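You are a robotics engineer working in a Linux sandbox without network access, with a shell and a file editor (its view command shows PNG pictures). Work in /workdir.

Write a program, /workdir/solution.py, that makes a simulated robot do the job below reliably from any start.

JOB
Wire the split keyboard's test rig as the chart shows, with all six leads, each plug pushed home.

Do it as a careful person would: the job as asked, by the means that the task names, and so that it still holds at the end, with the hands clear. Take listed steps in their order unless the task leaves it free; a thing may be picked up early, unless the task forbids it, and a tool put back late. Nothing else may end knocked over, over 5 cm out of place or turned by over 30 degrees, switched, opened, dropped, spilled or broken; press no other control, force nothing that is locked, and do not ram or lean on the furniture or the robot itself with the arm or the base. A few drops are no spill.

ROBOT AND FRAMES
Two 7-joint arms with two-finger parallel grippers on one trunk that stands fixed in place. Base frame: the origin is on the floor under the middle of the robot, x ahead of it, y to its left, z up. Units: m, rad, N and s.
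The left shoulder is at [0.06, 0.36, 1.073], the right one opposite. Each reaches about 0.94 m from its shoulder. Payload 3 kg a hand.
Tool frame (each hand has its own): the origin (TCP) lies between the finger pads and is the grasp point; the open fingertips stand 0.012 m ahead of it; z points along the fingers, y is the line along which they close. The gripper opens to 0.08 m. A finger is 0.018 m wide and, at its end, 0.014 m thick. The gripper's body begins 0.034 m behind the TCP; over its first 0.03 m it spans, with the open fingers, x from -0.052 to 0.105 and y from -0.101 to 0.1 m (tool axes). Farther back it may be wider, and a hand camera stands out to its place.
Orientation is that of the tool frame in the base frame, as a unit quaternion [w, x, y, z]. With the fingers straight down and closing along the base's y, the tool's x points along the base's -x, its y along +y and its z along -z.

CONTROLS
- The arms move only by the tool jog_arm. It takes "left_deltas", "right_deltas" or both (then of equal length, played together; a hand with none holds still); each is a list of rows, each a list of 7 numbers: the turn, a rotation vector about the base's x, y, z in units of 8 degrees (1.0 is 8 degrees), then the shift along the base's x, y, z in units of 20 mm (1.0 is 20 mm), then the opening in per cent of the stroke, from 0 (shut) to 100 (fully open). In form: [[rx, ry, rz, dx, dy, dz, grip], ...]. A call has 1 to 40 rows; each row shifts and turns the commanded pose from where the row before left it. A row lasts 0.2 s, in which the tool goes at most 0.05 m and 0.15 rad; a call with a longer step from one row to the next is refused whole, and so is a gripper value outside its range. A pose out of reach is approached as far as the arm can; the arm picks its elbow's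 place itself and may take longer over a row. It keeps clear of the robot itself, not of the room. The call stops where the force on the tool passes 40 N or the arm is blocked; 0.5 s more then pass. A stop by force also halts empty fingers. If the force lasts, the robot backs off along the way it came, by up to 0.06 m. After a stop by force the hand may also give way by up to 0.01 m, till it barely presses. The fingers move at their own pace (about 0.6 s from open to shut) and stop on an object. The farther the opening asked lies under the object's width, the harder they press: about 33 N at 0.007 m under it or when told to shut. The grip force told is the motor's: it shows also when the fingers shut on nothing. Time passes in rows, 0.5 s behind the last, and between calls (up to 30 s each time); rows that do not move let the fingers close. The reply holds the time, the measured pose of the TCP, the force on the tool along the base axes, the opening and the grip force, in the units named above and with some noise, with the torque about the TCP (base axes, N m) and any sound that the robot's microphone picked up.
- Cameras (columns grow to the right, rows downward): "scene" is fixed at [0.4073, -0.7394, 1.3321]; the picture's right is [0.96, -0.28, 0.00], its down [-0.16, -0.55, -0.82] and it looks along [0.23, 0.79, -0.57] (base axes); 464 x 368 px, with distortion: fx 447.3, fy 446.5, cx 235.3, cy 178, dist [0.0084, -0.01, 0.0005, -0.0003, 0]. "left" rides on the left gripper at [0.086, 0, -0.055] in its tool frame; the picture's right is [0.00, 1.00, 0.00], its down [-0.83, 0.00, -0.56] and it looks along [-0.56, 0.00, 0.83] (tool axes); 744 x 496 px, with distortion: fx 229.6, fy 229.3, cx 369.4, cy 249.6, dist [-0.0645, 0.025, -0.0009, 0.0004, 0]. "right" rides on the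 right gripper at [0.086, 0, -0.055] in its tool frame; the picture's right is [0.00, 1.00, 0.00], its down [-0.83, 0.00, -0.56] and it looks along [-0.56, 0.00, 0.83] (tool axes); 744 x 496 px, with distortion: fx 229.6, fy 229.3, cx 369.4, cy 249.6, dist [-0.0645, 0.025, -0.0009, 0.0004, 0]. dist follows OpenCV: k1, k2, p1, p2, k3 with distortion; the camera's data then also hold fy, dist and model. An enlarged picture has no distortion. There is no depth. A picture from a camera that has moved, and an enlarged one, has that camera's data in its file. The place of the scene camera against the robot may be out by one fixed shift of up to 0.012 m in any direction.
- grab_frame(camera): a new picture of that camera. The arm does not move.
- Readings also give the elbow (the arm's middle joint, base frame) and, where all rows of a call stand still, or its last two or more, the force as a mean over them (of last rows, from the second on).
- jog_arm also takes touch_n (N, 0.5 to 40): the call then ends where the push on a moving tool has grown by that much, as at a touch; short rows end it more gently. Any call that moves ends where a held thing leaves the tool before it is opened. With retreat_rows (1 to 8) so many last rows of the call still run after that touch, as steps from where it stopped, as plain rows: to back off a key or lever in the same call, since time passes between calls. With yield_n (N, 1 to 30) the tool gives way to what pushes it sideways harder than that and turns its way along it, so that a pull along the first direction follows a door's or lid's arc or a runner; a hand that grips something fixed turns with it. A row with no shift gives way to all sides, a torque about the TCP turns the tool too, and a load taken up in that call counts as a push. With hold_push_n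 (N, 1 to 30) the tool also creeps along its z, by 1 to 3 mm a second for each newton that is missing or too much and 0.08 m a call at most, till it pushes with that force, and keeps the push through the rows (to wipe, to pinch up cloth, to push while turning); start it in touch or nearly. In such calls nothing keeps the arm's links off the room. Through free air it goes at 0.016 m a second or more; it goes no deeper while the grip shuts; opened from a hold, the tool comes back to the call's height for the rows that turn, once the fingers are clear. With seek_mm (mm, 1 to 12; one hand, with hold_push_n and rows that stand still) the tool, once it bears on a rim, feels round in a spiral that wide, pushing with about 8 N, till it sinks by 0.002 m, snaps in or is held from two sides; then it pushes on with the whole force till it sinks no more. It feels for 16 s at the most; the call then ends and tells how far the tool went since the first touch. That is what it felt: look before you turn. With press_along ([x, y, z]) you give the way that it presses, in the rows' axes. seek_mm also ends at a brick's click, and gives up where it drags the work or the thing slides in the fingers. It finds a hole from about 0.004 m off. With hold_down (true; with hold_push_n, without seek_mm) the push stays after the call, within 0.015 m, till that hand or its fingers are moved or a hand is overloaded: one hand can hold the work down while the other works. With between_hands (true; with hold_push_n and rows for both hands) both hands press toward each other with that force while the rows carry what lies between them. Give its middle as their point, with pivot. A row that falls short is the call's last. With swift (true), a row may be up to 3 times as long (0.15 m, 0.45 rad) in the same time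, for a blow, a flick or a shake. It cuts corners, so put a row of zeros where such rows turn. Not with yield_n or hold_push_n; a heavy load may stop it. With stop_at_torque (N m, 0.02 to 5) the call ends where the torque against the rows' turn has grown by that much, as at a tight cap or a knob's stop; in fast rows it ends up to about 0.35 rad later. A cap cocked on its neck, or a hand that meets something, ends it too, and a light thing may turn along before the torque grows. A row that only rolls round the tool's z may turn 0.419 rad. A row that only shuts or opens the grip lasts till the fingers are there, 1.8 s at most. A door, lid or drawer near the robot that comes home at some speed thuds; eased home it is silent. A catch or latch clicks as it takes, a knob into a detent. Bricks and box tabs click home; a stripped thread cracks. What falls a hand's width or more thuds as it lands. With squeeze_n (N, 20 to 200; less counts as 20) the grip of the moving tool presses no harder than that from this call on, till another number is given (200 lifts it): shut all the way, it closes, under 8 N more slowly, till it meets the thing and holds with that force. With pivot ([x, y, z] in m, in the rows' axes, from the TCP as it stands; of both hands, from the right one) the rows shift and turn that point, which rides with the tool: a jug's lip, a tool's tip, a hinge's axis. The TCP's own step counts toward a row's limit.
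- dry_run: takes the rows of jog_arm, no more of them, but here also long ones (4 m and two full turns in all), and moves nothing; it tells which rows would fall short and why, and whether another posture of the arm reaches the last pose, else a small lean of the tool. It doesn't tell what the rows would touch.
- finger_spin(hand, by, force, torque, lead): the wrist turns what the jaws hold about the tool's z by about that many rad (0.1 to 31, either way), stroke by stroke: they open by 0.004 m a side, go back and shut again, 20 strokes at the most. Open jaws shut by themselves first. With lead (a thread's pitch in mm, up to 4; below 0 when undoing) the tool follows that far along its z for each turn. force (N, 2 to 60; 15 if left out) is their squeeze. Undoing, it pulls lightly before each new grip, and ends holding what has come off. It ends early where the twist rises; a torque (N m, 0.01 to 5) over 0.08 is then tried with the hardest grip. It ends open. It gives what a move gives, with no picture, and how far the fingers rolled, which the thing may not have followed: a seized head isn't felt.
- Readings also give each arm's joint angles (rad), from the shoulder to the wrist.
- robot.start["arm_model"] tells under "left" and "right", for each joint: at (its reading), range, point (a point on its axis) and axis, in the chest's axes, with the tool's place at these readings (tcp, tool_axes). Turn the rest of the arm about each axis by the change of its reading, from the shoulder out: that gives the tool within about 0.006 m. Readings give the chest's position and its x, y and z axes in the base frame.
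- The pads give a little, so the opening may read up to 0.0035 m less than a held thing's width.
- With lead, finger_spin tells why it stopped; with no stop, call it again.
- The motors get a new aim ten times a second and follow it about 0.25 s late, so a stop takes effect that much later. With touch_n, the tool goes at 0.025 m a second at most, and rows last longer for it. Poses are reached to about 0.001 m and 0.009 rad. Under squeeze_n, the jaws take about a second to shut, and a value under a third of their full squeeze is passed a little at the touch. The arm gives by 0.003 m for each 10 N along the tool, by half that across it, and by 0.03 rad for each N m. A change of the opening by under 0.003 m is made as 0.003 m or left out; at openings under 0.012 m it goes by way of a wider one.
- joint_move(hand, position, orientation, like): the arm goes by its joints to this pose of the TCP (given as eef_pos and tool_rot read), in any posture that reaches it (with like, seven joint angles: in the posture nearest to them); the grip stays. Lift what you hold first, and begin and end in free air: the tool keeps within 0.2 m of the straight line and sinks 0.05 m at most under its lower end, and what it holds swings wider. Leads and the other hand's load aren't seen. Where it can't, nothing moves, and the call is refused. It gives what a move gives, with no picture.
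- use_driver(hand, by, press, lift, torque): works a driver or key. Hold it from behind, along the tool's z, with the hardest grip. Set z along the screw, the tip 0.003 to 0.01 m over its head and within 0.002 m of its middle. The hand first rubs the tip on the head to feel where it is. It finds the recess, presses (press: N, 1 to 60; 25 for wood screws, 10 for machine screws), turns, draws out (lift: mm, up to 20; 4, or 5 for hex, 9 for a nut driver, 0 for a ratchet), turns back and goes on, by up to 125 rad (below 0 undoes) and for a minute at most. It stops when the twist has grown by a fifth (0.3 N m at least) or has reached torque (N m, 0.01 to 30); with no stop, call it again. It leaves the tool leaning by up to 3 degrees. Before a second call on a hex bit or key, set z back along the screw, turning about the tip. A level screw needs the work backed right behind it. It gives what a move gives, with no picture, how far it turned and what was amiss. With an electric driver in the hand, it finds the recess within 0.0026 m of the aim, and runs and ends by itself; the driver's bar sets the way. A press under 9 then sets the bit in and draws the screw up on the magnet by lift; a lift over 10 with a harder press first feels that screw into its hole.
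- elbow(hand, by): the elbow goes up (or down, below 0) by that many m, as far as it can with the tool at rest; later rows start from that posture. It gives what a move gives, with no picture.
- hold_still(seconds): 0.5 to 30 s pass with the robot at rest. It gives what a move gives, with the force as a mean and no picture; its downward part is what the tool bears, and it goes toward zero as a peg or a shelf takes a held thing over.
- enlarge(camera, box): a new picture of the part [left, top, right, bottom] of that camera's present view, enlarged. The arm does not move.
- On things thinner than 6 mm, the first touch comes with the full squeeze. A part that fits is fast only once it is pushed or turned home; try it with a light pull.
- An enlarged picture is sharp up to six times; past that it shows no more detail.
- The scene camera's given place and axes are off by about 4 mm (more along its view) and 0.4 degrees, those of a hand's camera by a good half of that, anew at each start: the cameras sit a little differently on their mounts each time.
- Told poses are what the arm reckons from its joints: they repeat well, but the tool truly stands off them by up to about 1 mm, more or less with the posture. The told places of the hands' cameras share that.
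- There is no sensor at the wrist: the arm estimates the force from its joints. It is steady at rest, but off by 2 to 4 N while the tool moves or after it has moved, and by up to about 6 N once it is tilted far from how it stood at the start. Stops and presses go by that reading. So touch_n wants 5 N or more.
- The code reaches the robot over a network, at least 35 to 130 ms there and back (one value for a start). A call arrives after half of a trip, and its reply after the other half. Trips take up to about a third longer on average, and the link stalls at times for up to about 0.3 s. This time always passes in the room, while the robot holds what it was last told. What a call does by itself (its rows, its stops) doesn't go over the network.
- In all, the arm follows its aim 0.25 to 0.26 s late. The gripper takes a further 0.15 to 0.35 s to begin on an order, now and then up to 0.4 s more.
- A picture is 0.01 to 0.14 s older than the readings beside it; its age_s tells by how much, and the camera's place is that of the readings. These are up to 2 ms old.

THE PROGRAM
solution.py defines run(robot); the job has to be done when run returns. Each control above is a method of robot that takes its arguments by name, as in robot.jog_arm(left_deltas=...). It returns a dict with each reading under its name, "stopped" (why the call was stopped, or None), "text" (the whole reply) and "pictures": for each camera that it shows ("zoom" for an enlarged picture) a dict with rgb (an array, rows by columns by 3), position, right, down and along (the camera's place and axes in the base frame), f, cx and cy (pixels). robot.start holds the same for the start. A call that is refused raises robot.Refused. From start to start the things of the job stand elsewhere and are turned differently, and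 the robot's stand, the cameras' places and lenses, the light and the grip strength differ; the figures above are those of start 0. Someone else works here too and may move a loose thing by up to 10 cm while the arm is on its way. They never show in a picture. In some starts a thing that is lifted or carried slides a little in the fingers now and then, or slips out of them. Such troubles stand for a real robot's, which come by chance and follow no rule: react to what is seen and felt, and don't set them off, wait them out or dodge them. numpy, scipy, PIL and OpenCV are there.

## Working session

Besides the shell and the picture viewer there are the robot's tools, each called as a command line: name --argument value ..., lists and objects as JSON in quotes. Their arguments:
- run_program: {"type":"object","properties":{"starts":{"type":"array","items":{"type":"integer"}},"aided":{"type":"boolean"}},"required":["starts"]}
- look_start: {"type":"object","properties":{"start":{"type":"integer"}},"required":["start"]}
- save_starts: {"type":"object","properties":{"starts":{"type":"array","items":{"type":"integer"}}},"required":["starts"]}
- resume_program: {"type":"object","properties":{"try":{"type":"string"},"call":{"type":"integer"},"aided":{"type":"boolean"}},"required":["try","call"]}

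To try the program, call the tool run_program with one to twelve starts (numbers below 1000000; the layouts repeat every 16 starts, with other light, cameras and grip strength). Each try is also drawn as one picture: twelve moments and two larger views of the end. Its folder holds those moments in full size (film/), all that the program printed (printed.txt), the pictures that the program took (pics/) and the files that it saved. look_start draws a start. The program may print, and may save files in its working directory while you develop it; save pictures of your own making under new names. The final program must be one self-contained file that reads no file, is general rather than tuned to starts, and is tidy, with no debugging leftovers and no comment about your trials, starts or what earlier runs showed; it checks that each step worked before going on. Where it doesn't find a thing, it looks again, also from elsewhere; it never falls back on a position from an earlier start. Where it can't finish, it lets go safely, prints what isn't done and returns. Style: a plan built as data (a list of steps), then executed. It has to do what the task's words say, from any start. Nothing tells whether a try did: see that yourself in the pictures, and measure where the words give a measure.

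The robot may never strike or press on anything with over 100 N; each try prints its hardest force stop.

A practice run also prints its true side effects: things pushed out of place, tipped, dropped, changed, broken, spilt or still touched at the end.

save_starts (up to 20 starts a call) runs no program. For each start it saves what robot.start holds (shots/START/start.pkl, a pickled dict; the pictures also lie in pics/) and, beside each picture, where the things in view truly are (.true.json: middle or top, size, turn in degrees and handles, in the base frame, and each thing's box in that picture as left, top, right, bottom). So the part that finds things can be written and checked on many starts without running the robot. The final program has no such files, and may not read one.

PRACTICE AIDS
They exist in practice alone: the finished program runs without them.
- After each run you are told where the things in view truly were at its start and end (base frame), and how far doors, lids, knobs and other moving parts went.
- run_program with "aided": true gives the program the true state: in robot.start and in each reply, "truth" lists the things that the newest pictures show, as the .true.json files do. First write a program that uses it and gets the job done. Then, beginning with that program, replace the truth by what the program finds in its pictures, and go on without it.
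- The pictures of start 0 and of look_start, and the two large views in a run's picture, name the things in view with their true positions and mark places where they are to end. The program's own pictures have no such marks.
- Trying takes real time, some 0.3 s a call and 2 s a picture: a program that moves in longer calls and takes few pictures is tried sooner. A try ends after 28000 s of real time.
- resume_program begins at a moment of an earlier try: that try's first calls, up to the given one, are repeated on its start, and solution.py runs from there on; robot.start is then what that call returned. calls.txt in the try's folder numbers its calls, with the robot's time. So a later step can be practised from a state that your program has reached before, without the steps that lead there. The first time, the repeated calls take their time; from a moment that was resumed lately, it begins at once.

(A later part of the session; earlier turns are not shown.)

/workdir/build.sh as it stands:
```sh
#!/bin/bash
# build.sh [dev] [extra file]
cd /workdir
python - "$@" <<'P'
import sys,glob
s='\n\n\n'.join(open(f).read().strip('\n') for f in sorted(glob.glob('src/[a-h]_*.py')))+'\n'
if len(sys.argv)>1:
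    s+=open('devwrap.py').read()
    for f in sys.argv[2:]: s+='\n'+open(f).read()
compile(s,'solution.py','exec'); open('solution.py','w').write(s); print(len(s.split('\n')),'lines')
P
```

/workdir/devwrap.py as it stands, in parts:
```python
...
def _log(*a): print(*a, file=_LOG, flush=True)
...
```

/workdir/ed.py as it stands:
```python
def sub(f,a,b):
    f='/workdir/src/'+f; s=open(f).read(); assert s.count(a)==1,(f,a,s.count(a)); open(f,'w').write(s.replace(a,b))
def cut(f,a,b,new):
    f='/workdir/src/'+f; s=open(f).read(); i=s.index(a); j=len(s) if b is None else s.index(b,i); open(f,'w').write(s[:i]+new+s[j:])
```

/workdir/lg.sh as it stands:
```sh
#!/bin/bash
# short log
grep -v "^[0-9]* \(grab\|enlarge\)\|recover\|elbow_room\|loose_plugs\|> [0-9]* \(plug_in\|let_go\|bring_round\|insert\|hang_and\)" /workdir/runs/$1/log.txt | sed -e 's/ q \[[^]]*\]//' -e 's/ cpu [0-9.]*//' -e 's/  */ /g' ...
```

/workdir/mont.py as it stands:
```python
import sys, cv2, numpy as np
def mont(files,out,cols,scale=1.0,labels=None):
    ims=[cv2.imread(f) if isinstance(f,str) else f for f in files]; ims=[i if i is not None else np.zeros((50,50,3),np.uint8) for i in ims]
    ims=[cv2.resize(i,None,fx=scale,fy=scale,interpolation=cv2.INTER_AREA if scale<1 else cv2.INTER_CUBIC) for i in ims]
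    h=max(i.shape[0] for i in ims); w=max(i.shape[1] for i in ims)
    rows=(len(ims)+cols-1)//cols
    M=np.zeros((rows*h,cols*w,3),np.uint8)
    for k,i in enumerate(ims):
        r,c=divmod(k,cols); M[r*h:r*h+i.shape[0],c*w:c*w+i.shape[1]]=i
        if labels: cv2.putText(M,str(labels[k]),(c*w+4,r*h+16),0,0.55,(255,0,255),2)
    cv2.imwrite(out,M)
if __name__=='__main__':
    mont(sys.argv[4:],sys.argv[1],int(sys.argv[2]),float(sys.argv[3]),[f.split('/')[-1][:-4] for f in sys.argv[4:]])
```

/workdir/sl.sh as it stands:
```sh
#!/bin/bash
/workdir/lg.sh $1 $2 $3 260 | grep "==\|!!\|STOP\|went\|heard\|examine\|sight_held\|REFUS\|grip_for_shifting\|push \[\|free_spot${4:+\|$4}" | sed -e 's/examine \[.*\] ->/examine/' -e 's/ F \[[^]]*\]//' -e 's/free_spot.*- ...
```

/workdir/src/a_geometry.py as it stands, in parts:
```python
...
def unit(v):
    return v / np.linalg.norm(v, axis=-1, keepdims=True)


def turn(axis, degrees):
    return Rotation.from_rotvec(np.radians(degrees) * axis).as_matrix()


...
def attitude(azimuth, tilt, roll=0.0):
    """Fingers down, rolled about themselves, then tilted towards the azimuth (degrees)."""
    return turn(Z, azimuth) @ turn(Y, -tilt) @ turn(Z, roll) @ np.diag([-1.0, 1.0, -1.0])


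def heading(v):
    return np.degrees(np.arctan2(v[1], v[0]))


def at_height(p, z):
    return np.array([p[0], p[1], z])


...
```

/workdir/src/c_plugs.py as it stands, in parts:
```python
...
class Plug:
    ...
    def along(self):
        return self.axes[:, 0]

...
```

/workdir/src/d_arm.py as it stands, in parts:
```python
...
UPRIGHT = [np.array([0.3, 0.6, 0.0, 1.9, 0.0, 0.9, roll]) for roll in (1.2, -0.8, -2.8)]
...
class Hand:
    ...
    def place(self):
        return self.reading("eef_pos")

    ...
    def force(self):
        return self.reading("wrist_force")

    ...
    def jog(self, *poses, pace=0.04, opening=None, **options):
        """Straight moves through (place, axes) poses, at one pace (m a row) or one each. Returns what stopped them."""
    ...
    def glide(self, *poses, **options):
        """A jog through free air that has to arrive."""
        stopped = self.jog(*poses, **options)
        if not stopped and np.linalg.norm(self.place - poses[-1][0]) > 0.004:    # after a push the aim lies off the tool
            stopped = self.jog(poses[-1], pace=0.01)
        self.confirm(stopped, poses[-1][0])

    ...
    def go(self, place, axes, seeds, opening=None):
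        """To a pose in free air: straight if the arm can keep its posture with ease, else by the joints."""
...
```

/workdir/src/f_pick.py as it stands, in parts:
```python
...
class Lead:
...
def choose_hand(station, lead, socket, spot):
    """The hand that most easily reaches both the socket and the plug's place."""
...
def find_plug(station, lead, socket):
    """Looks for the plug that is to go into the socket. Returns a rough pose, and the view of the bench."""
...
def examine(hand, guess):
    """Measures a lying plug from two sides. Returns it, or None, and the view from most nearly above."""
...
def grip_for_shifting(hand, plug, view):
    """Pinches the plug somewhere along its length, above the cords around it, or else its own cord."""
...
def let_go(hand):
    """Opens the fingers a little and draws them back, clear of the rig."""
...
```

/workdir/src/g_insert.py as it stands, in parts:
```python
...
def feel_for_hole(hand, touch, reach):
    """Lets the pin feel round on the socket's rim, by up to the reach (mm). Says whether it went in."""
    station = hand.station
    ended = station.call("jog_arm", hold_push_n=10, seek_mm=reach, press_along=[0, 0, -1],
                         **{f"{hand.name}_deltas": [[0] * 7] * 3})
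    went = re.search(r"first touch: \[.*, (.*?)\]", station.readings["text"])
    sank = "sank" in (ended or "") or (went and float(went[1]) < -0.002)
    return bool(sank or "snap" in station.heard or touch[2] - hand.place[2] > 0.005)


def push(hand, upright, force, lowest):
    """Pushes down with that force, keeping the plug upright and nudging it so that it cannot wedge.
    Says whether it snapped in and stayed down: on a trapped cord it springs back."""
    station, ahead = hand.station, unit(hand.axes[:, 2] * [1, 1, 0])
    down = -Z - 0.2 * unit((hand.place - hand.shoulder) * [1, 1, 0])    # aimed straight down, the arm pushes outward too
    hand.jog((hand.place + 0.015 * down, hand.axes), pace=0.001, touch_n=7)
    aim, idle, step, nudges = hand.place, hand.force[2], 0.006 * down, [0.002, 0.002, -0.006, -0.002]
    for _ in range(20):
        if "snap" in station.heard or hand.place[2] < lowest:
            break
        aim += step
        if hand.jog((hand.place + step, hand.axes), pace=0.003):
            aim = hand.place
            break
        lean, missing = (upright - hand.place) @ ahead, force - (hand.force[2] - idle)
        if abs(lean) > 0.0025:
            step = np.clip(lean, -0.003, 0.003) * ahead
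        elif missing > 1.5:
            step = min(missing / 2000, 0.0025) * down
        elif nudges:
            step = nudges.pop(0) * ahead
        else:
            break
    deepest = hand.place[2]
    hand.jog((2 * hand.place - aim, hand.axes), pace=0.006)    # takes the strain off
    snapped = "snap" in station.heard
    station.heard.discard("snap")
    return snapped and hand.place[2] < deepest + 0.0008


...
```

```bash
cd /workdir && ./sl.sh '027_start66' 222 600 | head -90; ls runs/027_start66/dump | sort -n | awk -F_ '$1>280 && $1<600' | tr '\n' ' '; cat vd.py
```

```text
== 222 white tester USB]
 > 232 examine [<white [ 0.696 -0.0429 0.7455] az32 p0.1 r2 q0.74>
 > 240 spot [ 0.5901 -0.0342 0.7432]
 > 246 ([0.9681 1.3099 8.2818] ang 69.9 q0.77)
 > 250 ([1.9881 1.105 7.273 ] ang 69.6 q0.76)
253 t479 r 3 [0.7852, -0.0108, 0.8055] gap 0.0154 went: [0.0022, -0.0014, -0.0022]
254 t480 r 16 [0.7849, -0.0109, 0.8056] gap 0.0154 STOP: touch T7
 > 272 push False
 > 277 push False
 !! seat the plug fell out of the socket
 !! insert the plug fell out of the socket
== 282 white tester USB]
 > 292 examine [None
 > 301 examine [None
 > 310 examine [None
 > 322 examine [<white [ 0.5826 -0.0392 0.7493] az-55 p-1.1 r-91 q0.75>
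 > 326 shift True
 > 326 spot [ 0.7001 -0.0388 0.7432]
 > 343 examine [<white [ 0.6972 -0.0387 0.7489] az-12 p0.2 r88 q0.78>
 > 347 shift True
 > 347 spot [ 0.7001 -0.0385 0.7432]
 > 364 examine [<white [ 0.6928 -0.0425 0.7491] az-13 p0.4 r89 q0.78>
 > 368 shift True
 > 368 spot [ 0.7001 -0.042 0.7432]
== 377 white tester USB]
 > 387 examine [<white [ 0.6943 -0.0457 0.7483] az-9 p0.1 r89 q0.76>
 > 391 shift True
 > 391 spot [ 0.7001 -0.0453 0.7432]
 > 407 examine [<white [ 0.6982 -0.044 0.7489] az-1 p-0.1 r-90 q0.78>
 > 411 shift True
 > 411 spot [ 0.7001 -0.0428 0.7432]
 > 427 examine [<white [ 0.6945 -0.0454 0.7483] az-4 p0.5 r89 q0.80>
 > 431 shift True
 > 431 spot [ 0.7001 -0.045 0.7432]
 > 448 examine [<white [ 0.6954 -0.0487 0.7484] az-3 p-0.0 r89 q0.83>
 > 452 shift True
 > 452 spot [ 0.7001 -0.0482 0.7432]
 > 468 examine [<white [ 0.6929 -0.0361 0.7488] az-3 p0.8 r-91 q0.82>
 > 472 shift True
 > 472 spot [ 0.7001 -0.035 0.7432]
 > 489 examine [<white [ 0.6849 -0.021 0.7485] az3 p-0.1 r88 q0.83>
 > 493 shift True
 > 493 spot [ 0.7001 -0.0204 0.7432]
 !! lay_down the right arm fell short: None
 > 502 spot [0.6401 0.1455 0.7432]
== 509 white left USB]
 > 519 examine [<white [0.646 0.1397 0.7434] az69 p-0.1 r-2 q0.74>
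525 t858 l 16 [0.5921, 0.1487, 1.1412] gap 0.0 STOP stopped in row 16 (left hand): the held thing left the tool heard: thud
 !! hang_and_lay the plug slipped out of the fingers
== 527 white left USB]
 > 536 examine [<white [0.6684 0.1762 0.7465] az30 p-0.7 r-90 q0.78>
 > 541 shift True
 > 541 spot [0.7031 0.1581 0.7432]
 > 558 examine [<white [0.7061 0.1443 0.7445] az17 p4.0 r1 q0.74>
 > 566 spot [0.5901 0.1358 0.7432]
 > 572 ([-5.9324 0.6463 11.2409] ang 79.1 q0.90)
 > 576 ([-6.0332 0.7844 11.4659] ang 77.4 q0.84)
580 t966 l 3 [0.7774, 0.1311, 0.8028] gap 0.0154 STOP: sank went: [-0.0028, 0.0017, -0.0046]
581 t968 l 16 [0.7773, 0.1311, 0.8027] gap 0.0154 STOP: touch T7
585 t972 l 1 [0.7799, 0.1309, 0.7981] gap 0.0151 heard: snap
 > 586 push True
== 588 white tester USB]
 > 598 examine [<white [0.6337 0.1357 0.7463] az123 p0.4 r89 q0.81>
286_find_plug.pkl 292_examine.pkl 295_find_plug.pkl 301_examine.pkl 304_find_plug.pkl 310_examine.pkl 316_find_plug.pkl 322_examine.pkl 326_free_spot.pkl 337_find_plug.pkl 343_examine.pkl 347_free_spot.pkl 358_find_plug.pkl 364_examine.pkl 368_free_spot.pkl 381_find_plug.pkl 387_examine.pkl 391_free_spot.pkl 401_find_plug.pkl 407_examine.pkl 411_free_spot.pkl 421_find_plug.pkl 427_examine.pkl 431_free_spot.pkl 442_find_plug.pkl 448_examine.pkl 452_free_spot.pkl 462_find_plug.pkl 468_examine.pkl 472_free_spot.pkl 483_find_plug.pkl 489_examine.pkl 493_free_spot.pkl 502_free_spot.pkl 512_find_plug.pkl 519_examine.pkl 530_find_plug.pkl 536_examine.pkl 541_free_spot.pkl 552_find_plug.pkl 558_examine.pkl 566_free_spot.pkl 572_sight_held.pkl 573_sight_box.pkl 576_sight_held.pkl 577_sight_box.pkl 592_find_plug.pkl 598_examine.pkl from lib import *
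import sys
ims=[];lab=[]
sc=float(sys.argv[1]); cols=int(sys.argv[2])
for pat in sys.argv[3:]:
  for f in dumps(pat):
    d=load(f); n=f.split('/')[-1][4:-4]
    for v in d['views']:
        P=[]
        if n=='examine' and d['result']: P=[d['result'][0]]
        if n=='sight_held': h=d['after'][0]; P=[h.held.moved(h.place,h.axes)]
        if n=='find_plug' and d['result']: P=[d['result'][0]]
        if n=='standing_plug' and d['result']: P=[d['result']]
        im=draw(v,P)
        if False:
            for u in v.project(d['result']+RING_RADIUS*CIRCLE): cv2.circle(im,(int(u[0]),int(u[1])),2,(255,0,255),-1)
        if n in('examine','sight_held') and P: print(tag(f),n,ppr(P[0]),near_truth(d,P[0]))
        ims.append(im); lab.append(tag(f))
mont(ims,'view/a.png',cols,sc,lab)
```

```bash
cd /workdir && python vd.py 0.8 3 '027_start66/dump/316_find*' '027_start66/dump/337_find*' '027_start66/dump/381_find*' '027_start66/dump/462_find*' '027_start66/dump/512_find*' '027_start66/dump/530_find*' '027_start66/dump/552_find*' '027_start66/dump/592_find*'
```

```text
(no output)
```

View /workdir/view/a.png

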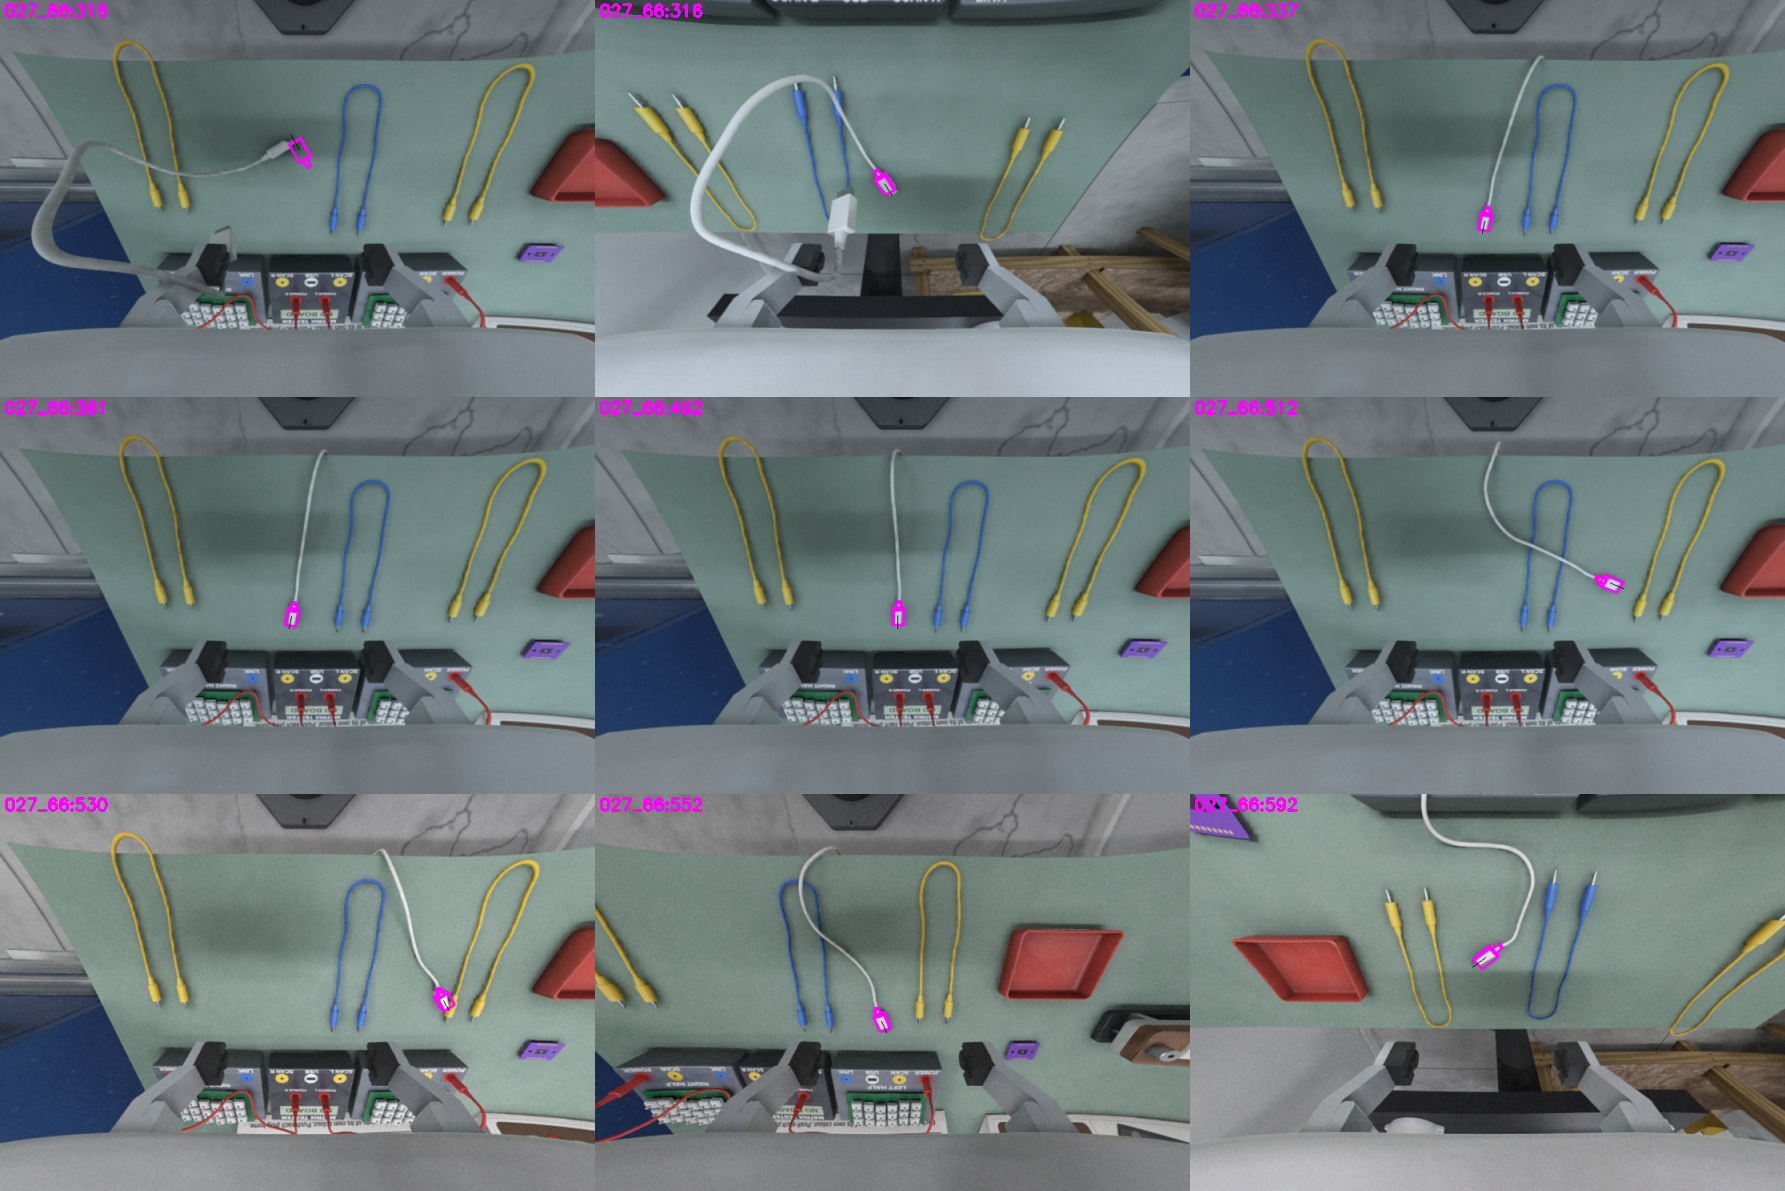

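```bash
cd /workdir && cat mkres.py; ls; ./sl.sh 027_start75 217 290; ./sl.sh 024_start65 215 300
```

```text
# mkres.py RUN DUMPNAME script.py : solution.py that restores the station from a dump and runs script's trial(station)
import sys,pickle,base64,zlib,subprocess,numpy as np
R,dump,script=sys.argv[1:4]
st=pickle.load(open('shots/%s/start.pkl'%R.split('start')[1],'rb'))
for p in st['pictures'].values(): p['rgb']=np.zeros_like(p['rgb'])
d=pickle.load(open('runs/%s/dump/%s.pkl'%(R,dump),'rb'))
S=d['after'][0][1]
state=dict(start=st,sockets=S['sockets'],filled=S['filled'],top=S['top'],hands={k:(v[1]['mount'],v[1]['mat']) for k,v in S['hands'].items()})
blob=base64.b64encode(zlib.compress(pickle.dumps(state))).decode()
open('res_tmp.py','w').write(open(script).read()+'''
def run(robot):
    import base64, zlib
    S=_pk.loads(zlib.decompress(base64.b64decode(%r)))
    rob=_Rob(robot); rob.start=S['start']
    station=Station(rob); station.sockets,station.filled,station.top=S['sockets'],S['filled'],S['top']
    station.call('hold_still',seconds=0.5)
    for k,h in station.hands.items(): h.mount,h.mat=S['hands'][k]; h.opening=h.gap
    try: trial(station)
    except Exception: _log(_tb.format_exc()); raise
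'''%blob)
subprocess.run(['./build.sh','dev','res_tmp.py'])
base.py
build.sh
calib.pkl
dev.py
devwrap.py
dump
ed.py
exp.py
exp2.py
kin.py
lg.sh
lib.py
lib0.py
lib1.py
log.txt
mkres.py
mont.py
ob.py
obs.py
old
old_c_plugs.py
pics
pl.py
pr.py
res_tmp.py
runs
shots
sk.py
sl.sh
sn.py
sn2.py
solution.py
src
ss.sh
start0
t1.py
t10.py
t11.py
t12.py
t13.py
t14.py
t15.py
t16.py
t17.py
t18.py
t19.py
t2.py
t20.py
t21.py
t22.py
t23.py
t24.py
t25.py
t26.py
t3.py
t30.py
t31.py
t32.py
t4.py
t40.py
t41.py
t42.py
t43.py
t44.py
t45.py
t5.py
t6.py
t7.py
t8.py
t9.py
tr1.py
tr2.py
tri.py
undef.py
vd.py
view
x1.py
x2.py
x3.py
x4.py
== 217 white left USB]
 > 227 examine [<white [ 0.4575 -0.0821 0.748 ] az-166 p0.6 r-89 q0.82>
 > 231 shift True
 > 231 spot [0.4859 0.0809 0.7416]
 > 248 examine [<white [0.4801 0.0795 0.7478] az131 p1.0 r-92 q0.81>
 > 252 shift True
 > 252 spot [ 0.4964 -0.1856 0.7416]
 > 268 examine [<white [ 0.4811 -0.174 0.7446] az-115 p0.6 r3 q0.71>
 > 279 ([-6.1108 -0.4224 12.0836] ang 75.5 q0.93)
 > 283 ([-6.2929 -0.4528 11.9231] ang 75.9 q0.89)
287 t534 r 3 [0.6848, 0.0825, 0.8074] gap 0.0152 STOP: sank went: [-0.0014, -0.0014, -0.0002]
288 t536 r 16 [0.6844, 0.0828, 0.8056] gap 0.0152 STOP: touch T7
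== 215 white left USB]
 > 225 examine [<white [0.5635 0.068 0.7454] az-165 p0.6 r91 q0.82>
 > 229 shift True
 > 229 spot [0.5893 0.2517 0.7408]
 > 245 examine [<white [0.5878 0.2525 0.7475] az142 p5.9 r-93 q0.83>
 > 249 shift True
 > 249 spot [ 0.5863 -0.0478 0.7408]
 > 265 examine [<white [ 0.5825 -0.0463 0.7502] az-136 p16.9 r100 q0.77>
 > 269 shift True
 > 269 spot [0.5893 0.2532 0.7408]
 > 285 examine [<white [0.6006 0.2663 0.7433] az154 p0.2 r-3 q0.83>
288 t517 l 10 [0.6069, 0.2633, 0.7538] gap 0.0336 STOP stopped in row 10 (left hand): touch T7
 > 294 ([-5.1724 1.0317 10.4897] ang 75.9 q0.91)
297 t541 l 3 [0.7823, 0.2298, 0.8048] gap 0.015 STOP: sank went: [0.0012, 0.0001, -0.0018]
298 t543 l 16 [0.7821, 0.2297, 0.8046] gap 0.015 STOP: touch T7
```

```bash
cd /workdir && cp -r src old/src_028 && python - <<'P'
from ed import *
sub('g_insert.py','''    deepest = hand.place[2]
''','''    deepest, pressed = hand.place[2], hand.force[2] - idle > 5
''')
sub('g_insert.py','''    return snapped and hand.place[2] < deepest + 0.0008''','''    return snapped and not (pressed and hand.place[2] > deepest + 0.0008)''')
P
./lg.sh 027_start66 775 812 200 | cut -c1-170; python sk.py | tail -40; ls runs/027_start75/dump runs/024_start65/dump runs/024_start62/dump | grep "^2[0-2]"
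```

```text
 > 775 sight_held [left held([-5.3482 0.8771 12.0719] ang 75.4 q0.82)] -> None
 > 776 sight_box [left held([-5.3482 0.8771 12.0719] ang 75.4 q0.82) tester USB] -> True
 > 776 take_aim [left held([-5.3482 0.8771 12.0719] ang 75.4 q0.82) white tester USB] -> [[ 0.7798 -0.0091 0.8114] M]
777 t1278 jog_a l 22 [0.7804, -0.009, 0.8145] z [ 0.97 -0.01 -0.25] gap 0.0151 F [2.1, -2.3, -2.0] 
778 t1296 jog_a l 3 [0.7799, -0.0103, 0.8032] z [ 0.97 0. -0.24] gap 0.0151 F [-0.3, -3.0, 8.2] went: [-0.0004, -0.0007, -0.0035]
 > 778 feel_for_hole [left held([-5.3482 0.8771 12.0719] ang 75.4 q0.82) [ 0.7798 -0.0091 0.8114] 3] -> True
779 t1298 jog_a l 16 [0.7801, -0.0096, 0.7987] z [ 0.97 -0.02 -0.24] gap 0.0151 F [4.3, -3.7, -6.8] STOP: touch T7 heard: snap
780 t1299 jog_a l 1 [0.7802, -0.0097, 0.7999] z [ 0.97 -0.02 -0.25] gap 0.0151 F [-0.3, -2.4, -8.6] 
 > 780 push [left held([-5.3482 0.8771 12.0719] ang 75.4 q0.82) [ 0.7798 -0.0091 0.8114] 19 0.8004] -> False
781 t1302 jog_a l 1 [0.7803, -0.0098, 0.8004] z [ 0.97 -0.02 -0.25] gap 0.0241 F [1.2, -0.3, 0.0] 
782 t1304 jog_a l 7 [0.7824, -0.0086, 0.8295] z [ 0.97 -0.02 -0.25] gap 0.0241 F [2.0, -0.8, -1.3] 
783 t1305 jog_a l 1 [0.7824, -0.0087, 0.8297] z [ 0.97 -0.02 -0.25] gap 0.0025 F [1.8, -0.9, -1.3] 
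 > 783 regrip [left [ 0.7826 -0.01 0.8274] [0.0090 0.0260 0.0080 0.0045]] -> None
784 t1307 jog_a l 16 [0.7823, -0.0087, 0.8284] z [ 0.97 -0.02 -0.25] gap 0.0025 F [3.7, -2.6, -0.5] STOP: touch T7
785 t1308 jog_a l 3 [0.7824, -0.0088, 0.8276] z [ 0.97 -0.02 -0.24] gap 0.0025 F [4.1, -2.0, 6.2] 
786 t1309 jog_a l 1 [0.7833, -0.009, 0.8273] z [ 0.97 -0.02 -0.24] gap 0.0025 F [3.9, -1.9, 9.5] 
787 t1310 jog_a l 1 [0.783, -0.0091, 0.8271] z [ 0.97 -0.02 -0.23] gap 0.0025 F [4.0, -3.0, 12.4] 
788 t1310 jog_a l 1 [0.7833, -0.0091, 0.8269] z [ 0.97 -0.02 -0.23] gap 0.0025 F [3.1, -2.9, 15.8] 
789 t1311 jog_a l 1 [0.7836, -0.0092, 0.8268] z [ 0.97 -0.02 -0.22] gap 0.0025 F [2.9, -2.9, 19.1] 
790 t1312 jog_a l 1 [0.7833, -0.0092, 0.8266] z [ 0.98 -0.02 -0.22] gap 0.0025 F [3.9, -3.6, 21.2] 
791 t1313 jog_a l 1 [0.7836, -0.0092, 0.8265] z [ 0.98 -0.02 -0.21] gap 0.0025 F [3.6, -3.3, 25.9] 
792 t1314 jog_a l 1 [0.7838, -0.0091, 0.8263] z [ 0.98 -0.02 -0.21] gap 0.0022 F [4.1, -3.5, 29.8] 
793 t1314 jog_a l 1 [0.785, -0.0093, 0.8264] z [ 0.98 -0.02 -0.21] gap 0.0022 F [1.7, -3.4, 29.4] 
794 t1315 jog_a l 1 [0.7869, -0.0092, 0.8265] z [ 0.98 -0.02 -0.21] gap 0.0022 F [1.8, -2.4, 28.7] 
795 t1316 jog_a l 2 [0.7852, -0.0092, 0.8265] z [ 0.98 -0.02 -0.21] gap 0.0022 F [3.3, -3.4, 29.4] 
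796 t1317 jog_a l 1 [0.7833, -0.009, 0.8265] z [ 0.98 -0.02 -0.21] gap 0.0022 F [4.6, -2.7, 29.4] 
797 t1318 jog_a l 2 [0.777, -0.009, 0.8267] z [ 0.98 -0.02 -0.21] gap 0.0025 F [6.1, -4.1, 30.4] 
798 t1319 jog_a l 2 [0.7796, -0.009, 0.8265] z [ 0.98 -0.02 -0.21] gap 0.0025 F [4.0, -2.7, 29.1] 
799 t1320 jog_a l 2 [0.7828, -0.0088, 0.8266] z [ 0.98 -0.02 -0.21] gap 0.0025 F [4.2, -3.5, 28.9] 
800 t1321 jog_a l 1 [0.7812, -0.0088, 0.8266] z [ 0.98 -0.02 -0.21] gap 0.0022 F [4.5, -4.2, 29.2] 
801 t1322 jog_a l 4 [0.7822, -0.0094, 0.8277] z [ 0.97 -0.02 -0.24] gap 0.0022 F [3.6, -2.2, 0.3] 
 > 801 push [left [ 0.7826 -0.01 0.8274] 30 0.8144] -> False
802 t1324 jog_a l 1 [0.7814, -0.0092, 0.8266] z [ 0.97 -0.02 -0.24] gap 0.0241 F [1.5, -2.2, -0.6] 
803 t1325 jog_a l 6 [0.7822, -0.0092, 0.8057] z [ 0.97 -0.02 -0.24] gap 0.0241 F [1.2, -1.6, 0.1] 
804 t1326 jog_a l 1 [0.7821, -0.0094, 0.8059] z [ 0.97 -0.02 -0.24] gap 0.0154 F [1.6, -2.1, 0.2] 
 > 804 regrip [left [ 0.7821 -0.0098 0.8058] [0.0090 0.0260 0.0080 0.0045]] -> None
 > 804 seat [left held([-4.373 0. 9.5617] ang 76.4 q0.00) tester USB [ 0.7798 -0.0091 0.8114]] -> False
805 t1328 jog_a l 5 [0.7822, -0.009, 0.8334] z [ 0.97 -0.02 -0.24] gap 0.0154 F [2.6, -2.2, -1.7] heard: pop
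806 t1329 jog_a l 4 [0.732, 0.0073, 0.835] z [ 0.97 -0. -0.24] gap 0.0151 F [1.8, -1.0, -0.8] 
 > 808 sight_held [left held([-12.8846 0.5811 12.7881] ang 75.3 q0.89)] -> None
 > 809 sight_box [left held([-12.8846 0.5811 12.7881] ang 75.3 q0.89) tester USB] -> True
 > 809 take_aim [left held([-12.8846 0.5811 12.7881] ang 75.3 q0.89) white tester USB] -> [[ 0.781 -0.0091 0.8189] M]
810 t1334 jog_a l 10 [0.7807, -0.0089, 0.8229] z [ 0.97 -0.05 -0.25] gap 0.0151 F [1.7, -1.6, -0.5] 
811 t1344 jog_a l 3 [0.7826, -0.0112, 0.8114] z [ 0.97 -0.02 -0.23] gap 0.0154 F [-1.6, -0.2, 1.3] STOP: sank went: [0.0015, -0.0022, -0.0048]
 > 811 feel_for_hole [left held([-12.8846 0.5811 12.7881] ang 75.3 q0.89) [ 0.781 -0.0091 0.8189] 3] -> True
812 t1346 jog_a l 16 [0.7827, -0.0111, 0.8114] z [ 0.97 -0.02 -0.23] gap 0.0154 F [1.7, -1.3, 0.2] STOP: touch T7
0
205_find_plug.pkl
211_examine.pkl
215_free_spot.pkl
225_find_plug.pkl
205_sight_held.pkl
206_sight_box.pkl
219_find_plug.pkl
225_examine.pkl
229_free_spot.pkl
203_sight_held.pkl
204_sight_box.pkl
207_sight_held.pkl
208_sight_box.pkl
221_find_plug.pkl
227_examine.pklTraceback (most recent call last):
  File "/workdir/sk.py", line 19, in <module>
    d=[r[0] for r in rows if r[3]==c]; print(c,np.percentile(d,[5,25,50,75,95]))
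                                               ~~~~~~~~~~~~~^^^^^^^^^^^^^^^^^^^
    return _quantile_unchecked(
        a, q, axis, out, overwrite_input, method, keepdims, weights)
    return _ureduce(a,
                    func=_quantile_ureduce_func,
    ...<5 lines>...
                    overwrite_input=overwrite_input,
                    method=method)
    r = func(a, **kwargs)
    result = _quantile(arr,
                       quantiles=q,
    ...<2 lines>...
                       out=out,
                       weights=wgt)
    slices_having_nans = np.isnan(arr[-1, ...])
                                  ~~~^^^^^^^^^
IndexError: index -1 is out of bounds for axis 0 with size 0
```

```bash
cd /workdir && cat > sk2.py <<'P'
import re,glob,sys,numpy as np
rows=[]
for R in sorted(sum((glob.glob('runs/'+a) for a in sys.argv[1:]),[])):
    L=open(R+'/log.txt').read().split('\n'); 
    for i,l in enumerate(L):
        if 'first touch' in l:
            z=float(re.search(r'\[ ?(\S+) +(\S+) +(\S+?) *\] z',l)[3]); w=re.search(r'first touch: \[.*, (.*?)\]',l); dz=float(w[1]) if w else np.nan
            f=next((m for m in L[i+1:i+3] if 'feel_for_hole' in m),None)
            if not f: continue
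            t=float(re.search(r'\) \[ ?(\S+) +(\S+) +(\S+?) *\]',f)[3])
            col=next(m for m in L[i::-1] if m.startswith('==') and 'plug_in' in m).split()[4]
            out=[]
            for m in L[i+2:]:
                if ' push [' in m: out.append('T' if '-> True' in m else 'F')
                if ' seat ' in m or 'take_aim' in m: break
            rows.append((R[5:],l.split()[0],col,'sank' if 'sank' in l else 'STOP' if 'STOP' in l else 'timeout',dz*1000,(t-z)*1000,'-> True' in f,''.join(out)))
print(len(rows))
for r in rows:
    if r[3]!='sank' or r[7]!='T': print('%s %s %s %s dz%.1f deep%.1f %s %s'%r)
P
python sk2.py '02[47]*'
```

```text
149
024_start59 69 red timeout dz-3.8 deep6.1 True T
024_start59 259 yellow sank dz-7.7 deep8.8 True FT
024_start59 470 blue sank dz-5.0 deep8.8 True FT
024_start61 61 red timeout dz-4.5 deep5.8 True T
024_start64 149 red timeout dz-4.0 deep5.0 True FT
027_start66 253 white timeout dz-2.2 deep-1.6 True FF
027_start66 778 white timeout dz-3.5 deep8.2 True FF
027_start67 207 white timeout dz-0.7 deep-2.5 False 
027_start67 215 white timeout dz-0.8 deep-0.5 False 
```

```bash
cd /workdir && python - <<'P'
from ed import *
sub('g_insert.py','float(went[1]) < -0.002)','float(went[1]) < -0.003)')
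P
cat > x5.py <<'P'
VARIANTS = %s
def trial(station):
    lead = Lead('white', ('tester USB', 'left USB')); lead.laid = None
    x, y, _ = station.middle
    lead.laid = np.array([x - 0.2, y, station.bench])
    for kind, amount in VARIANTS + [('end', 0)]:
        guess, bench_view = find_plug(station, lead, 'left USB')
        hand = choose_hand(station, lead, 'left USB', guess.place)
        plug, view = examine(hand, guess)
        lead.laid = plug.place
        _log('  !! ROLL', plug.roll, 'next', kind, amount)
        if abs(plug.roll) < 38 or kind == 'end': break
        if not grip_for_shifting(hand, plug, view): continue
        p, A, al = hand.place, hand.axes, unit(plug.along * [1, 1, 0])
        if kind == 'roll':
            B = turn(al, amount) @ A; q = at_height(p, station.bench + 0.02)
            hand.glide((p + 0.02 * Z, A), (q + 0.01 * Z, B), (q, B), pace=0.005)
            let_go(hand)
        if kind == 'twist':
            B = turn(al, amount) @ A; up = p + 0.14 * Z
            hand.glide((up, A), pace=0.02)
            hand.jog((up, B)); hand.jog((up, A)); hand.glide((p + 0.02 * Z, A), pace=0.02); hand.jog((p + 0.002 * Z, A), pace=0.003, touch_n=7)
            let_go(hand)
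        if kind == 'swing':
            az, d, roll = amount
            anchor = lead.anchor(station); out = turn(Z, az) @ -X
            spot = at_height(anchor + d * out, station.bench); held = hand.held
            tool = attitude(heading(out) + 180 * (held.along[0] > 0), 0)
            over = at_height(spot - tool @ held.place, station.top + 0.07)
            hand.glide((at_height(p, over[2]), A), pace=0.02)
            hand.go(over, tool, UPRIGHT)
            B = turn(out, roll) @ tool
            q = at_height(over, station.bench + 0.018 + 0.002 * (roll != 0))
            hand.glide((q + 0.025 * Z, B), pace=0.02); hand.jog((q, B), pace=0.003, touch_n=7)
            let_go(hand); lead.laid = spot
P
mk(){ python - "$1" <<'P'
import sys
open('x5b.py','w').write(open('x5.py').read().replace('%s',sys.argv[1],1))
P
}
mk "[('roll',22),('roll',-22),('twist',100),('twist',-100)]"; python mkres.py 027_start75 221_find_plug x5b.py; sed -n 214,222p runs/027_start75/calls.txt | cut -c1-120
```

```text
214 405.6 s jog_arm
215 406.6 s jog_arm
216 407.8 s jog_arm
217 411.2 s jog_arm
218 415.1 s joint_move
219 416.8 s jog_arm
220 417.9 s hold_still
221 418.0 s grab_frame
222 419.9 s jog_armTraceback (most recent call last):
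  File "/workdir/mkres.py", line 4, in <module>
    st=pickle.load(open('shots/%s/start.pkl'%R.split('start')[1],'rb'))
                   ~~~~^^^^^^^^^^^^^^^^^^^^^^^^^^^^^^^^^^^^^^^^^^^^^^^
FileNotFoundError: [Errno 2] No such file or directory: 'shots/75/start.pkl'
```

save_starts --starts '[75,65,62,66]'

```text
shots/75: start.pkl, pics/000_scene.true.json, pics/000_right.true.json, pics/000_left.true.json
shots/65: start.pkl, pics/000_scene.true.json, pics/000_right.true.json, pics/000_left.true.json
shots/62: start.pkl, pics/000_scene.true.json, pics/000_right.true.json, pics/000_left.true.json
shots/66: start.pkl, pics/000_scene.true.json, pics/000_right.true.json, pics/000_left.true.json
```

```bash
cd /workdir && python mkres.py 027_start75 221_find_plug x5b.py
```

```text
1610 lines
```

resume_program --try "027_start75" --call 216

```text
start 75: the program ran to its end; ended at 556 s after 85 calls; force stops 0; side effects: none; picture: runs/029_start75/film.png
truly, at the start (base frame, m): yellow scan lead middle [0.513, 0.236, 0.743]; yellow plug middle [0.624, 0.224, 0.745], turned -124.0 degrees; yellow plug middle [0.6, 0.189, 0.745], turned -124.0 degrees; red power lead middle [0.464, 0.059, 0.743]; red plug middle [0.568, 0.086, 0.746], turned -87.0 degrees; red plug middle [0.57, 0.044, 0.746], turned -87.0 degrees; blue link lead middle [0.475, -0.003, 0.743]; blue plug middle [0.583, 0.01, 0.745], turned -94.0 degrees; blue plug middle [0.58, -0.031, 0.745], turned -94.0 degrees; white usb lead middle [0.521, -0.102, 0.742]; white plug middle [0.623, -0.073, 0.744], turned -86.0 degrees; white plug middle [0.626, -0.115, 0.744], turned -86.0 degrees; red power lead middle [0.49, -0.245, 0.743]; red plug middle [0.586, -0.198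, 0.746], turned -75.0 degrees; red plug middle [0.596, -0.238, 0.746], turned -75.0 degrees; yellow scan lead middle [0.511, -0.351, 0.743]
truly, at the end (base frame, m): yellow scan lead middle [0.513, 0.236, 0.743]; yellow plug middle [0.624, 0.224, 0.745], turned -124.0 degrees; yellow plug middle [0.6, 0.189, 0.745], turned -124.0 degrees; red power lead middle [0.753, 0.061, 0.814]; red plug middle [0.695, 0.166, 0.793], turned -145.0 degrees; red plug middle [0.733, -0.036, 0.793], turned 81.0 degrees; blue link lead middle [0.475, -0.003, 0.743]; blue plug middle [0.583, 0.01, 0.745], turned -94.0 degrees; blue plug middle [0.58, -0.031, 0.746], turned -94.0 degrees; white usb lead middle [0.609, -0.042, 0.771]; white plug middle [0.69, -0.06, 0.794], turned 90.0 degrees; white plug middle [0.444, -0.065, 0.748], turned -56.0 degrees; red power lead middle [0.729, -0.188, 0.82]; red plug middle [0.692, -0.277, 0.794], turned -154.0 degrees; red plug middle [0.733, -0.084, 0.793], turned 102.0 degrees; yellow scan lead middle [0.511, -0.351, 0.743]
```

```bash
cd /workdir && ./lg.sh 029_start75 0 200 | grep "ROLL\|examine\|STOP\|!!" | sed -e 's/examine \[.*\] ->/examine/' | cut -c1-150; ls runs/029_start75 runs/029_start75/film
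```

```text
 > 10 examine [<white [ 0.4576 -0.0822 0.7477] az-166 p1.0 r92 q0.80> .]
 !! ROLL -88.32262461724002 next roll 22
 > 27 examine [<white [ 0.4573 -0.0842 0.748 ] az-159 p0.3 r100 q0.60> .]
 !! ROLL -80.00000005642593 next roll -22
 > 43 examine [<white [ 0.4544 -0.0812 0.7482] az-160 p0.2 r97 q0.81> .]
 !! ROLL -83.0943654572601 next twist 100
 > 64 examine [<white [ 0.4479 -0.0729 0.7487] az-143 p-0.8 r-50 q0.72> .]
 !! ROLL -50.22640292742624 next twist -100
 > 85 examine [<white [ 0.4434 -0.0651 0.7483] az-146 p0.4 r-34 q0.73> .]
 !! ROLL -34.04956187331343 next end 0
runs/029_start75:
calls.txt
dump
film
film.png
log.txt
pics
printed.txt
solution.py

runs/029_start75/film:
00_0s.png
01_28s.png
02_53s.png
03_81s.png
04_106s.png
05_144s.png
06_179s.png
07_227s.png
08_282s.png
09_376s.png
10_473s.png
11_556s.png
```

```bash
cd /workdir && python - <<'P'
from lib import *
ims=[cv2.imread(f)[:,:,::-1] for f in sorted(glob.glob('runs/029_start75/film/*'))[-3:]]
print([i.shape for i in ims])
P
ls runs/029_start75/dump; python vd.py 0.8 3 '029_start75/dump/*find*'
```

```text
[(400, 640, 3), (400, 640, 3), (400, 640, 3)]
004_find_plug.pkl
010_examine.pkl
021_find_plug.pkl
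027_examine.pkl
037_find_plug.pkl
043_examine.pkl
058_find_plug.pkl
064_examine.pkl
079_find_plug.pkl
085_examine.pkl
```

View /workdir/view/a.png

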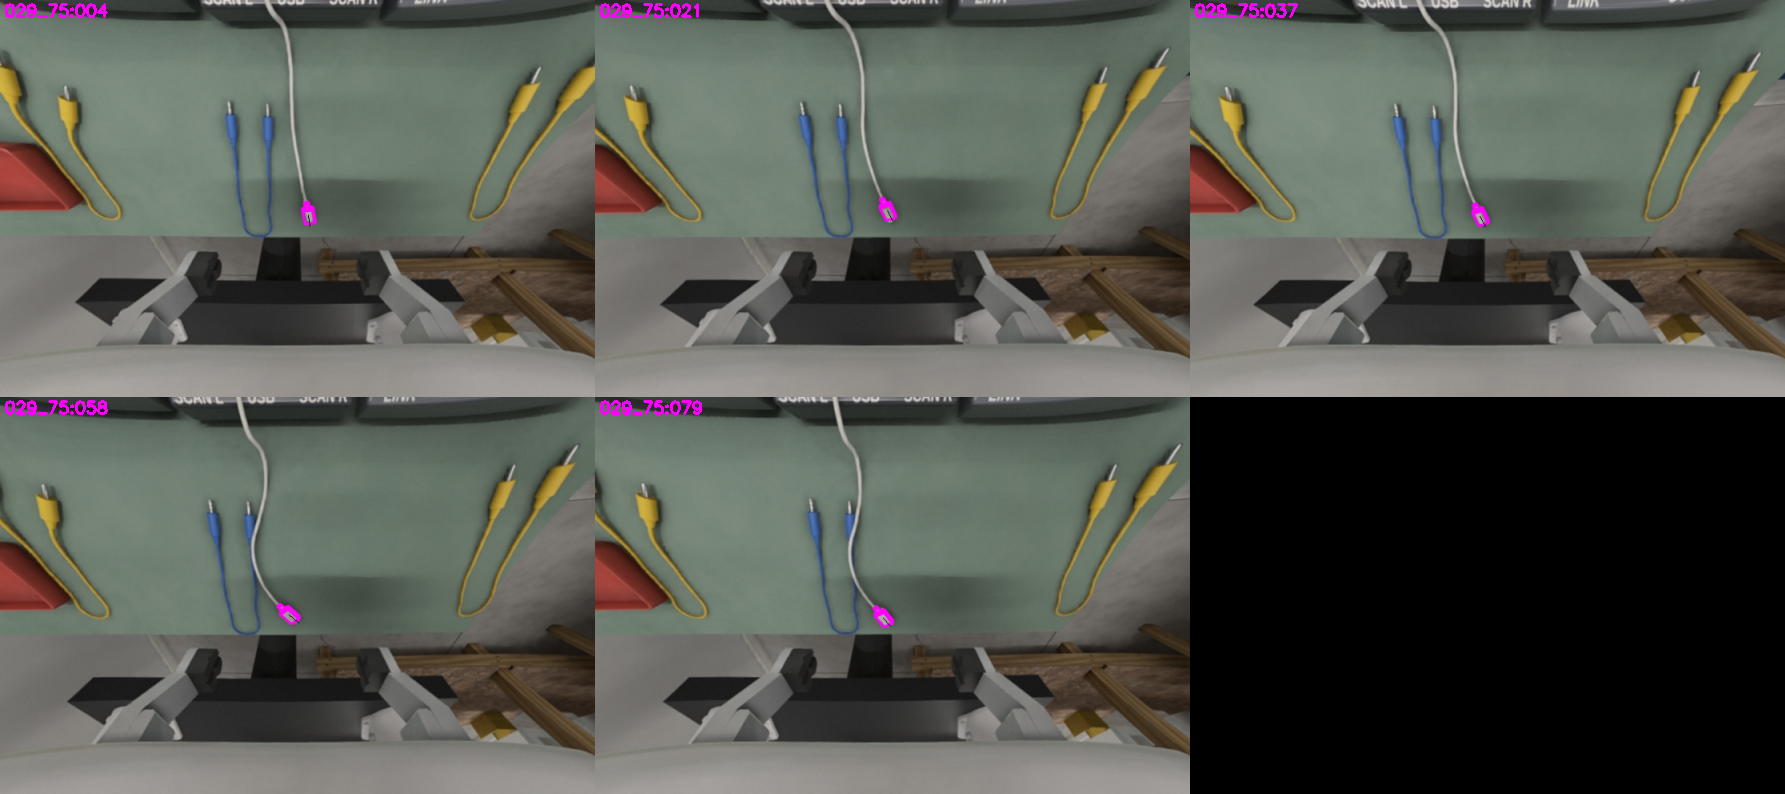

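View /workdir/runs/029_start75/film.png

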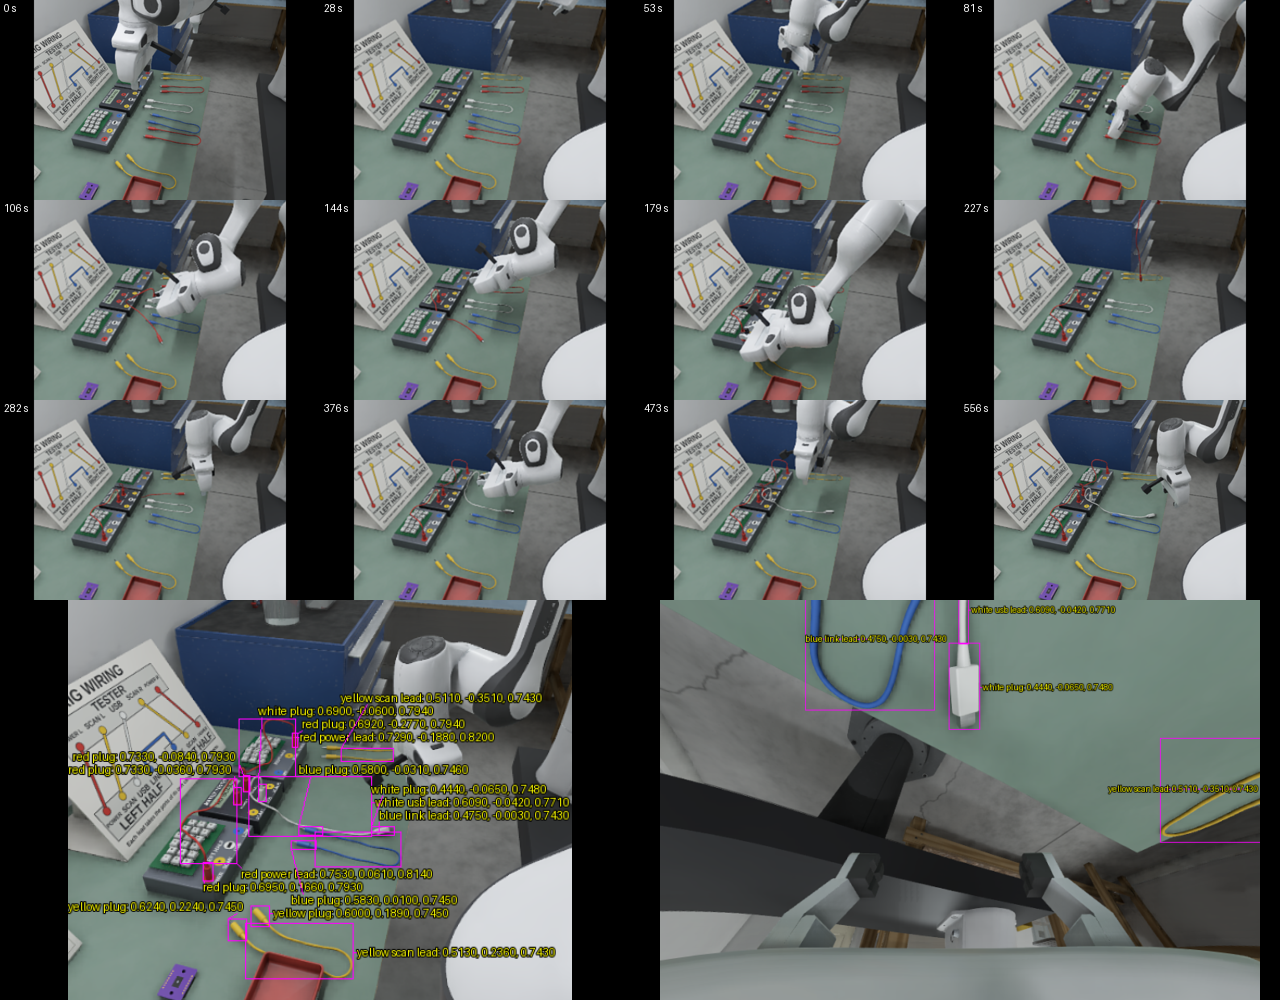

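```bash
cd /workdir && cat > mk5.sh <<'P'
#!/bin/bash
python - "$1" <<'Q'
import sys
open('x5b.py','w').write(open('x5.py').read().replace('%s',sys.argv[1],1))
Q
python mkres.py $2 $3 x5b.py
P
cat > r5.sh <<'P'
#!/bin/bash
./lg.sh "$(ls runs | tail -1)" 0 900 | grep "ROLL\|examine\|limit\|pop\|!!\|Error" | sed -e 's/examine \[.*\] ->/examine/' | cut -c1-150
P
chmod +x mk5.sh r5.sh; sed -i "s/if abs(plug.roll) < 38 or kind == 'end': break/if kind == 'end' or abs(plug.roll) < 38: break/" x5.py; ./mk5.sh "[('swing',(-35,0.295,0)),('swing',(35,0.295,0)),('swing',(0,0.235,0))]" 027_start75 221_find_plug
```

```text
1610 lines
```

resume_program --try "027_start75" --call 216

```text
start 75: the program ran to its end; ended at 533 s after 72 calls; force stops 0; side effects: none; picture: runs/030_start75/film.png
truly, at the start (base frame, m): yellow scan lead middle [0.513, 0.236, 0.743]; yellow plug middle [0.624, 0.224, 0.745], turned -124.0 degrees; yellow plug middle [0.6, 0.189, 0.745], turned -124.0 degrees; red power lead middle [0.464, 0.059, 0.743]; red plug middle [0.568, 0.086, 0.746], turned -87.0 degrees; red plug middle [0.57, 0.044, 0.746], turned -87.0 degrees; blue link lead middle [0.475, -0.003, 0.743]; blue plug middle [0.583, 0.01, 0.745], turned -94.0 degrees; blue plug middle [0.58, -0.031, 0.745], turned -94.0 degrees; white usb lead middle [0.521, -0.102, 0.742]; white plug middle [0.623, -0.073, 0.744], turned -86.0 degrees; white plug middle [0.626, -0.115, 0.744], turned -86.0 degrees; red power lead middle [0.49, -0.245, 0.743]; red plug middle [0.586, -0.198, 0.746], turned -75.0 degrees; red plug middle [0.596, -0.238, 0.746], turned -75.0 degrees; yellow scan lead middle [0.511, -0.351, 0.743]
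truly, at the end (base frame, m): yellow scan lead middle [0.513, 0.236, 0.743]; yellow plug middle [0.624, 0.224, 0.745], turned -124.0 degrees; yellow plug middle [0.6, 0.189, 0.745], turned -124.0 degrees; red power lead middle [0.753, 0.061, 0.814]; red plug middle [0.695, 0.166, 0.793], turned -145.0 degrees; red plug middle [0.733, -0.036, 0.793], turned 81.0 degrees; blue link lead middle [0.475, -0.003, 0.743]; blue plug middle [0.583, 0.01, 0.745], turned -94.0 degrees; blue plug middle [0.58, -0.032, 0.746], turned -94.0 degrees; white usb lead middle [0.605, -0.043, 0.77]; white plug middle [0.69, -0.06, 0.794], turned 90.0 degrees; white plug middle [0.449, -0.046, 0.744], turned -62.0 degrees; red power lead middle [0.729, -0.188, 0.82]; red plug middle [0.692, -0.277, 0.794], turned -154.0 degrees; red plug middle [0.733, -0.084, 0.793], turned 102.0 degrees; yellow scan lead middle [0.511, -0.351, 0.743]
```

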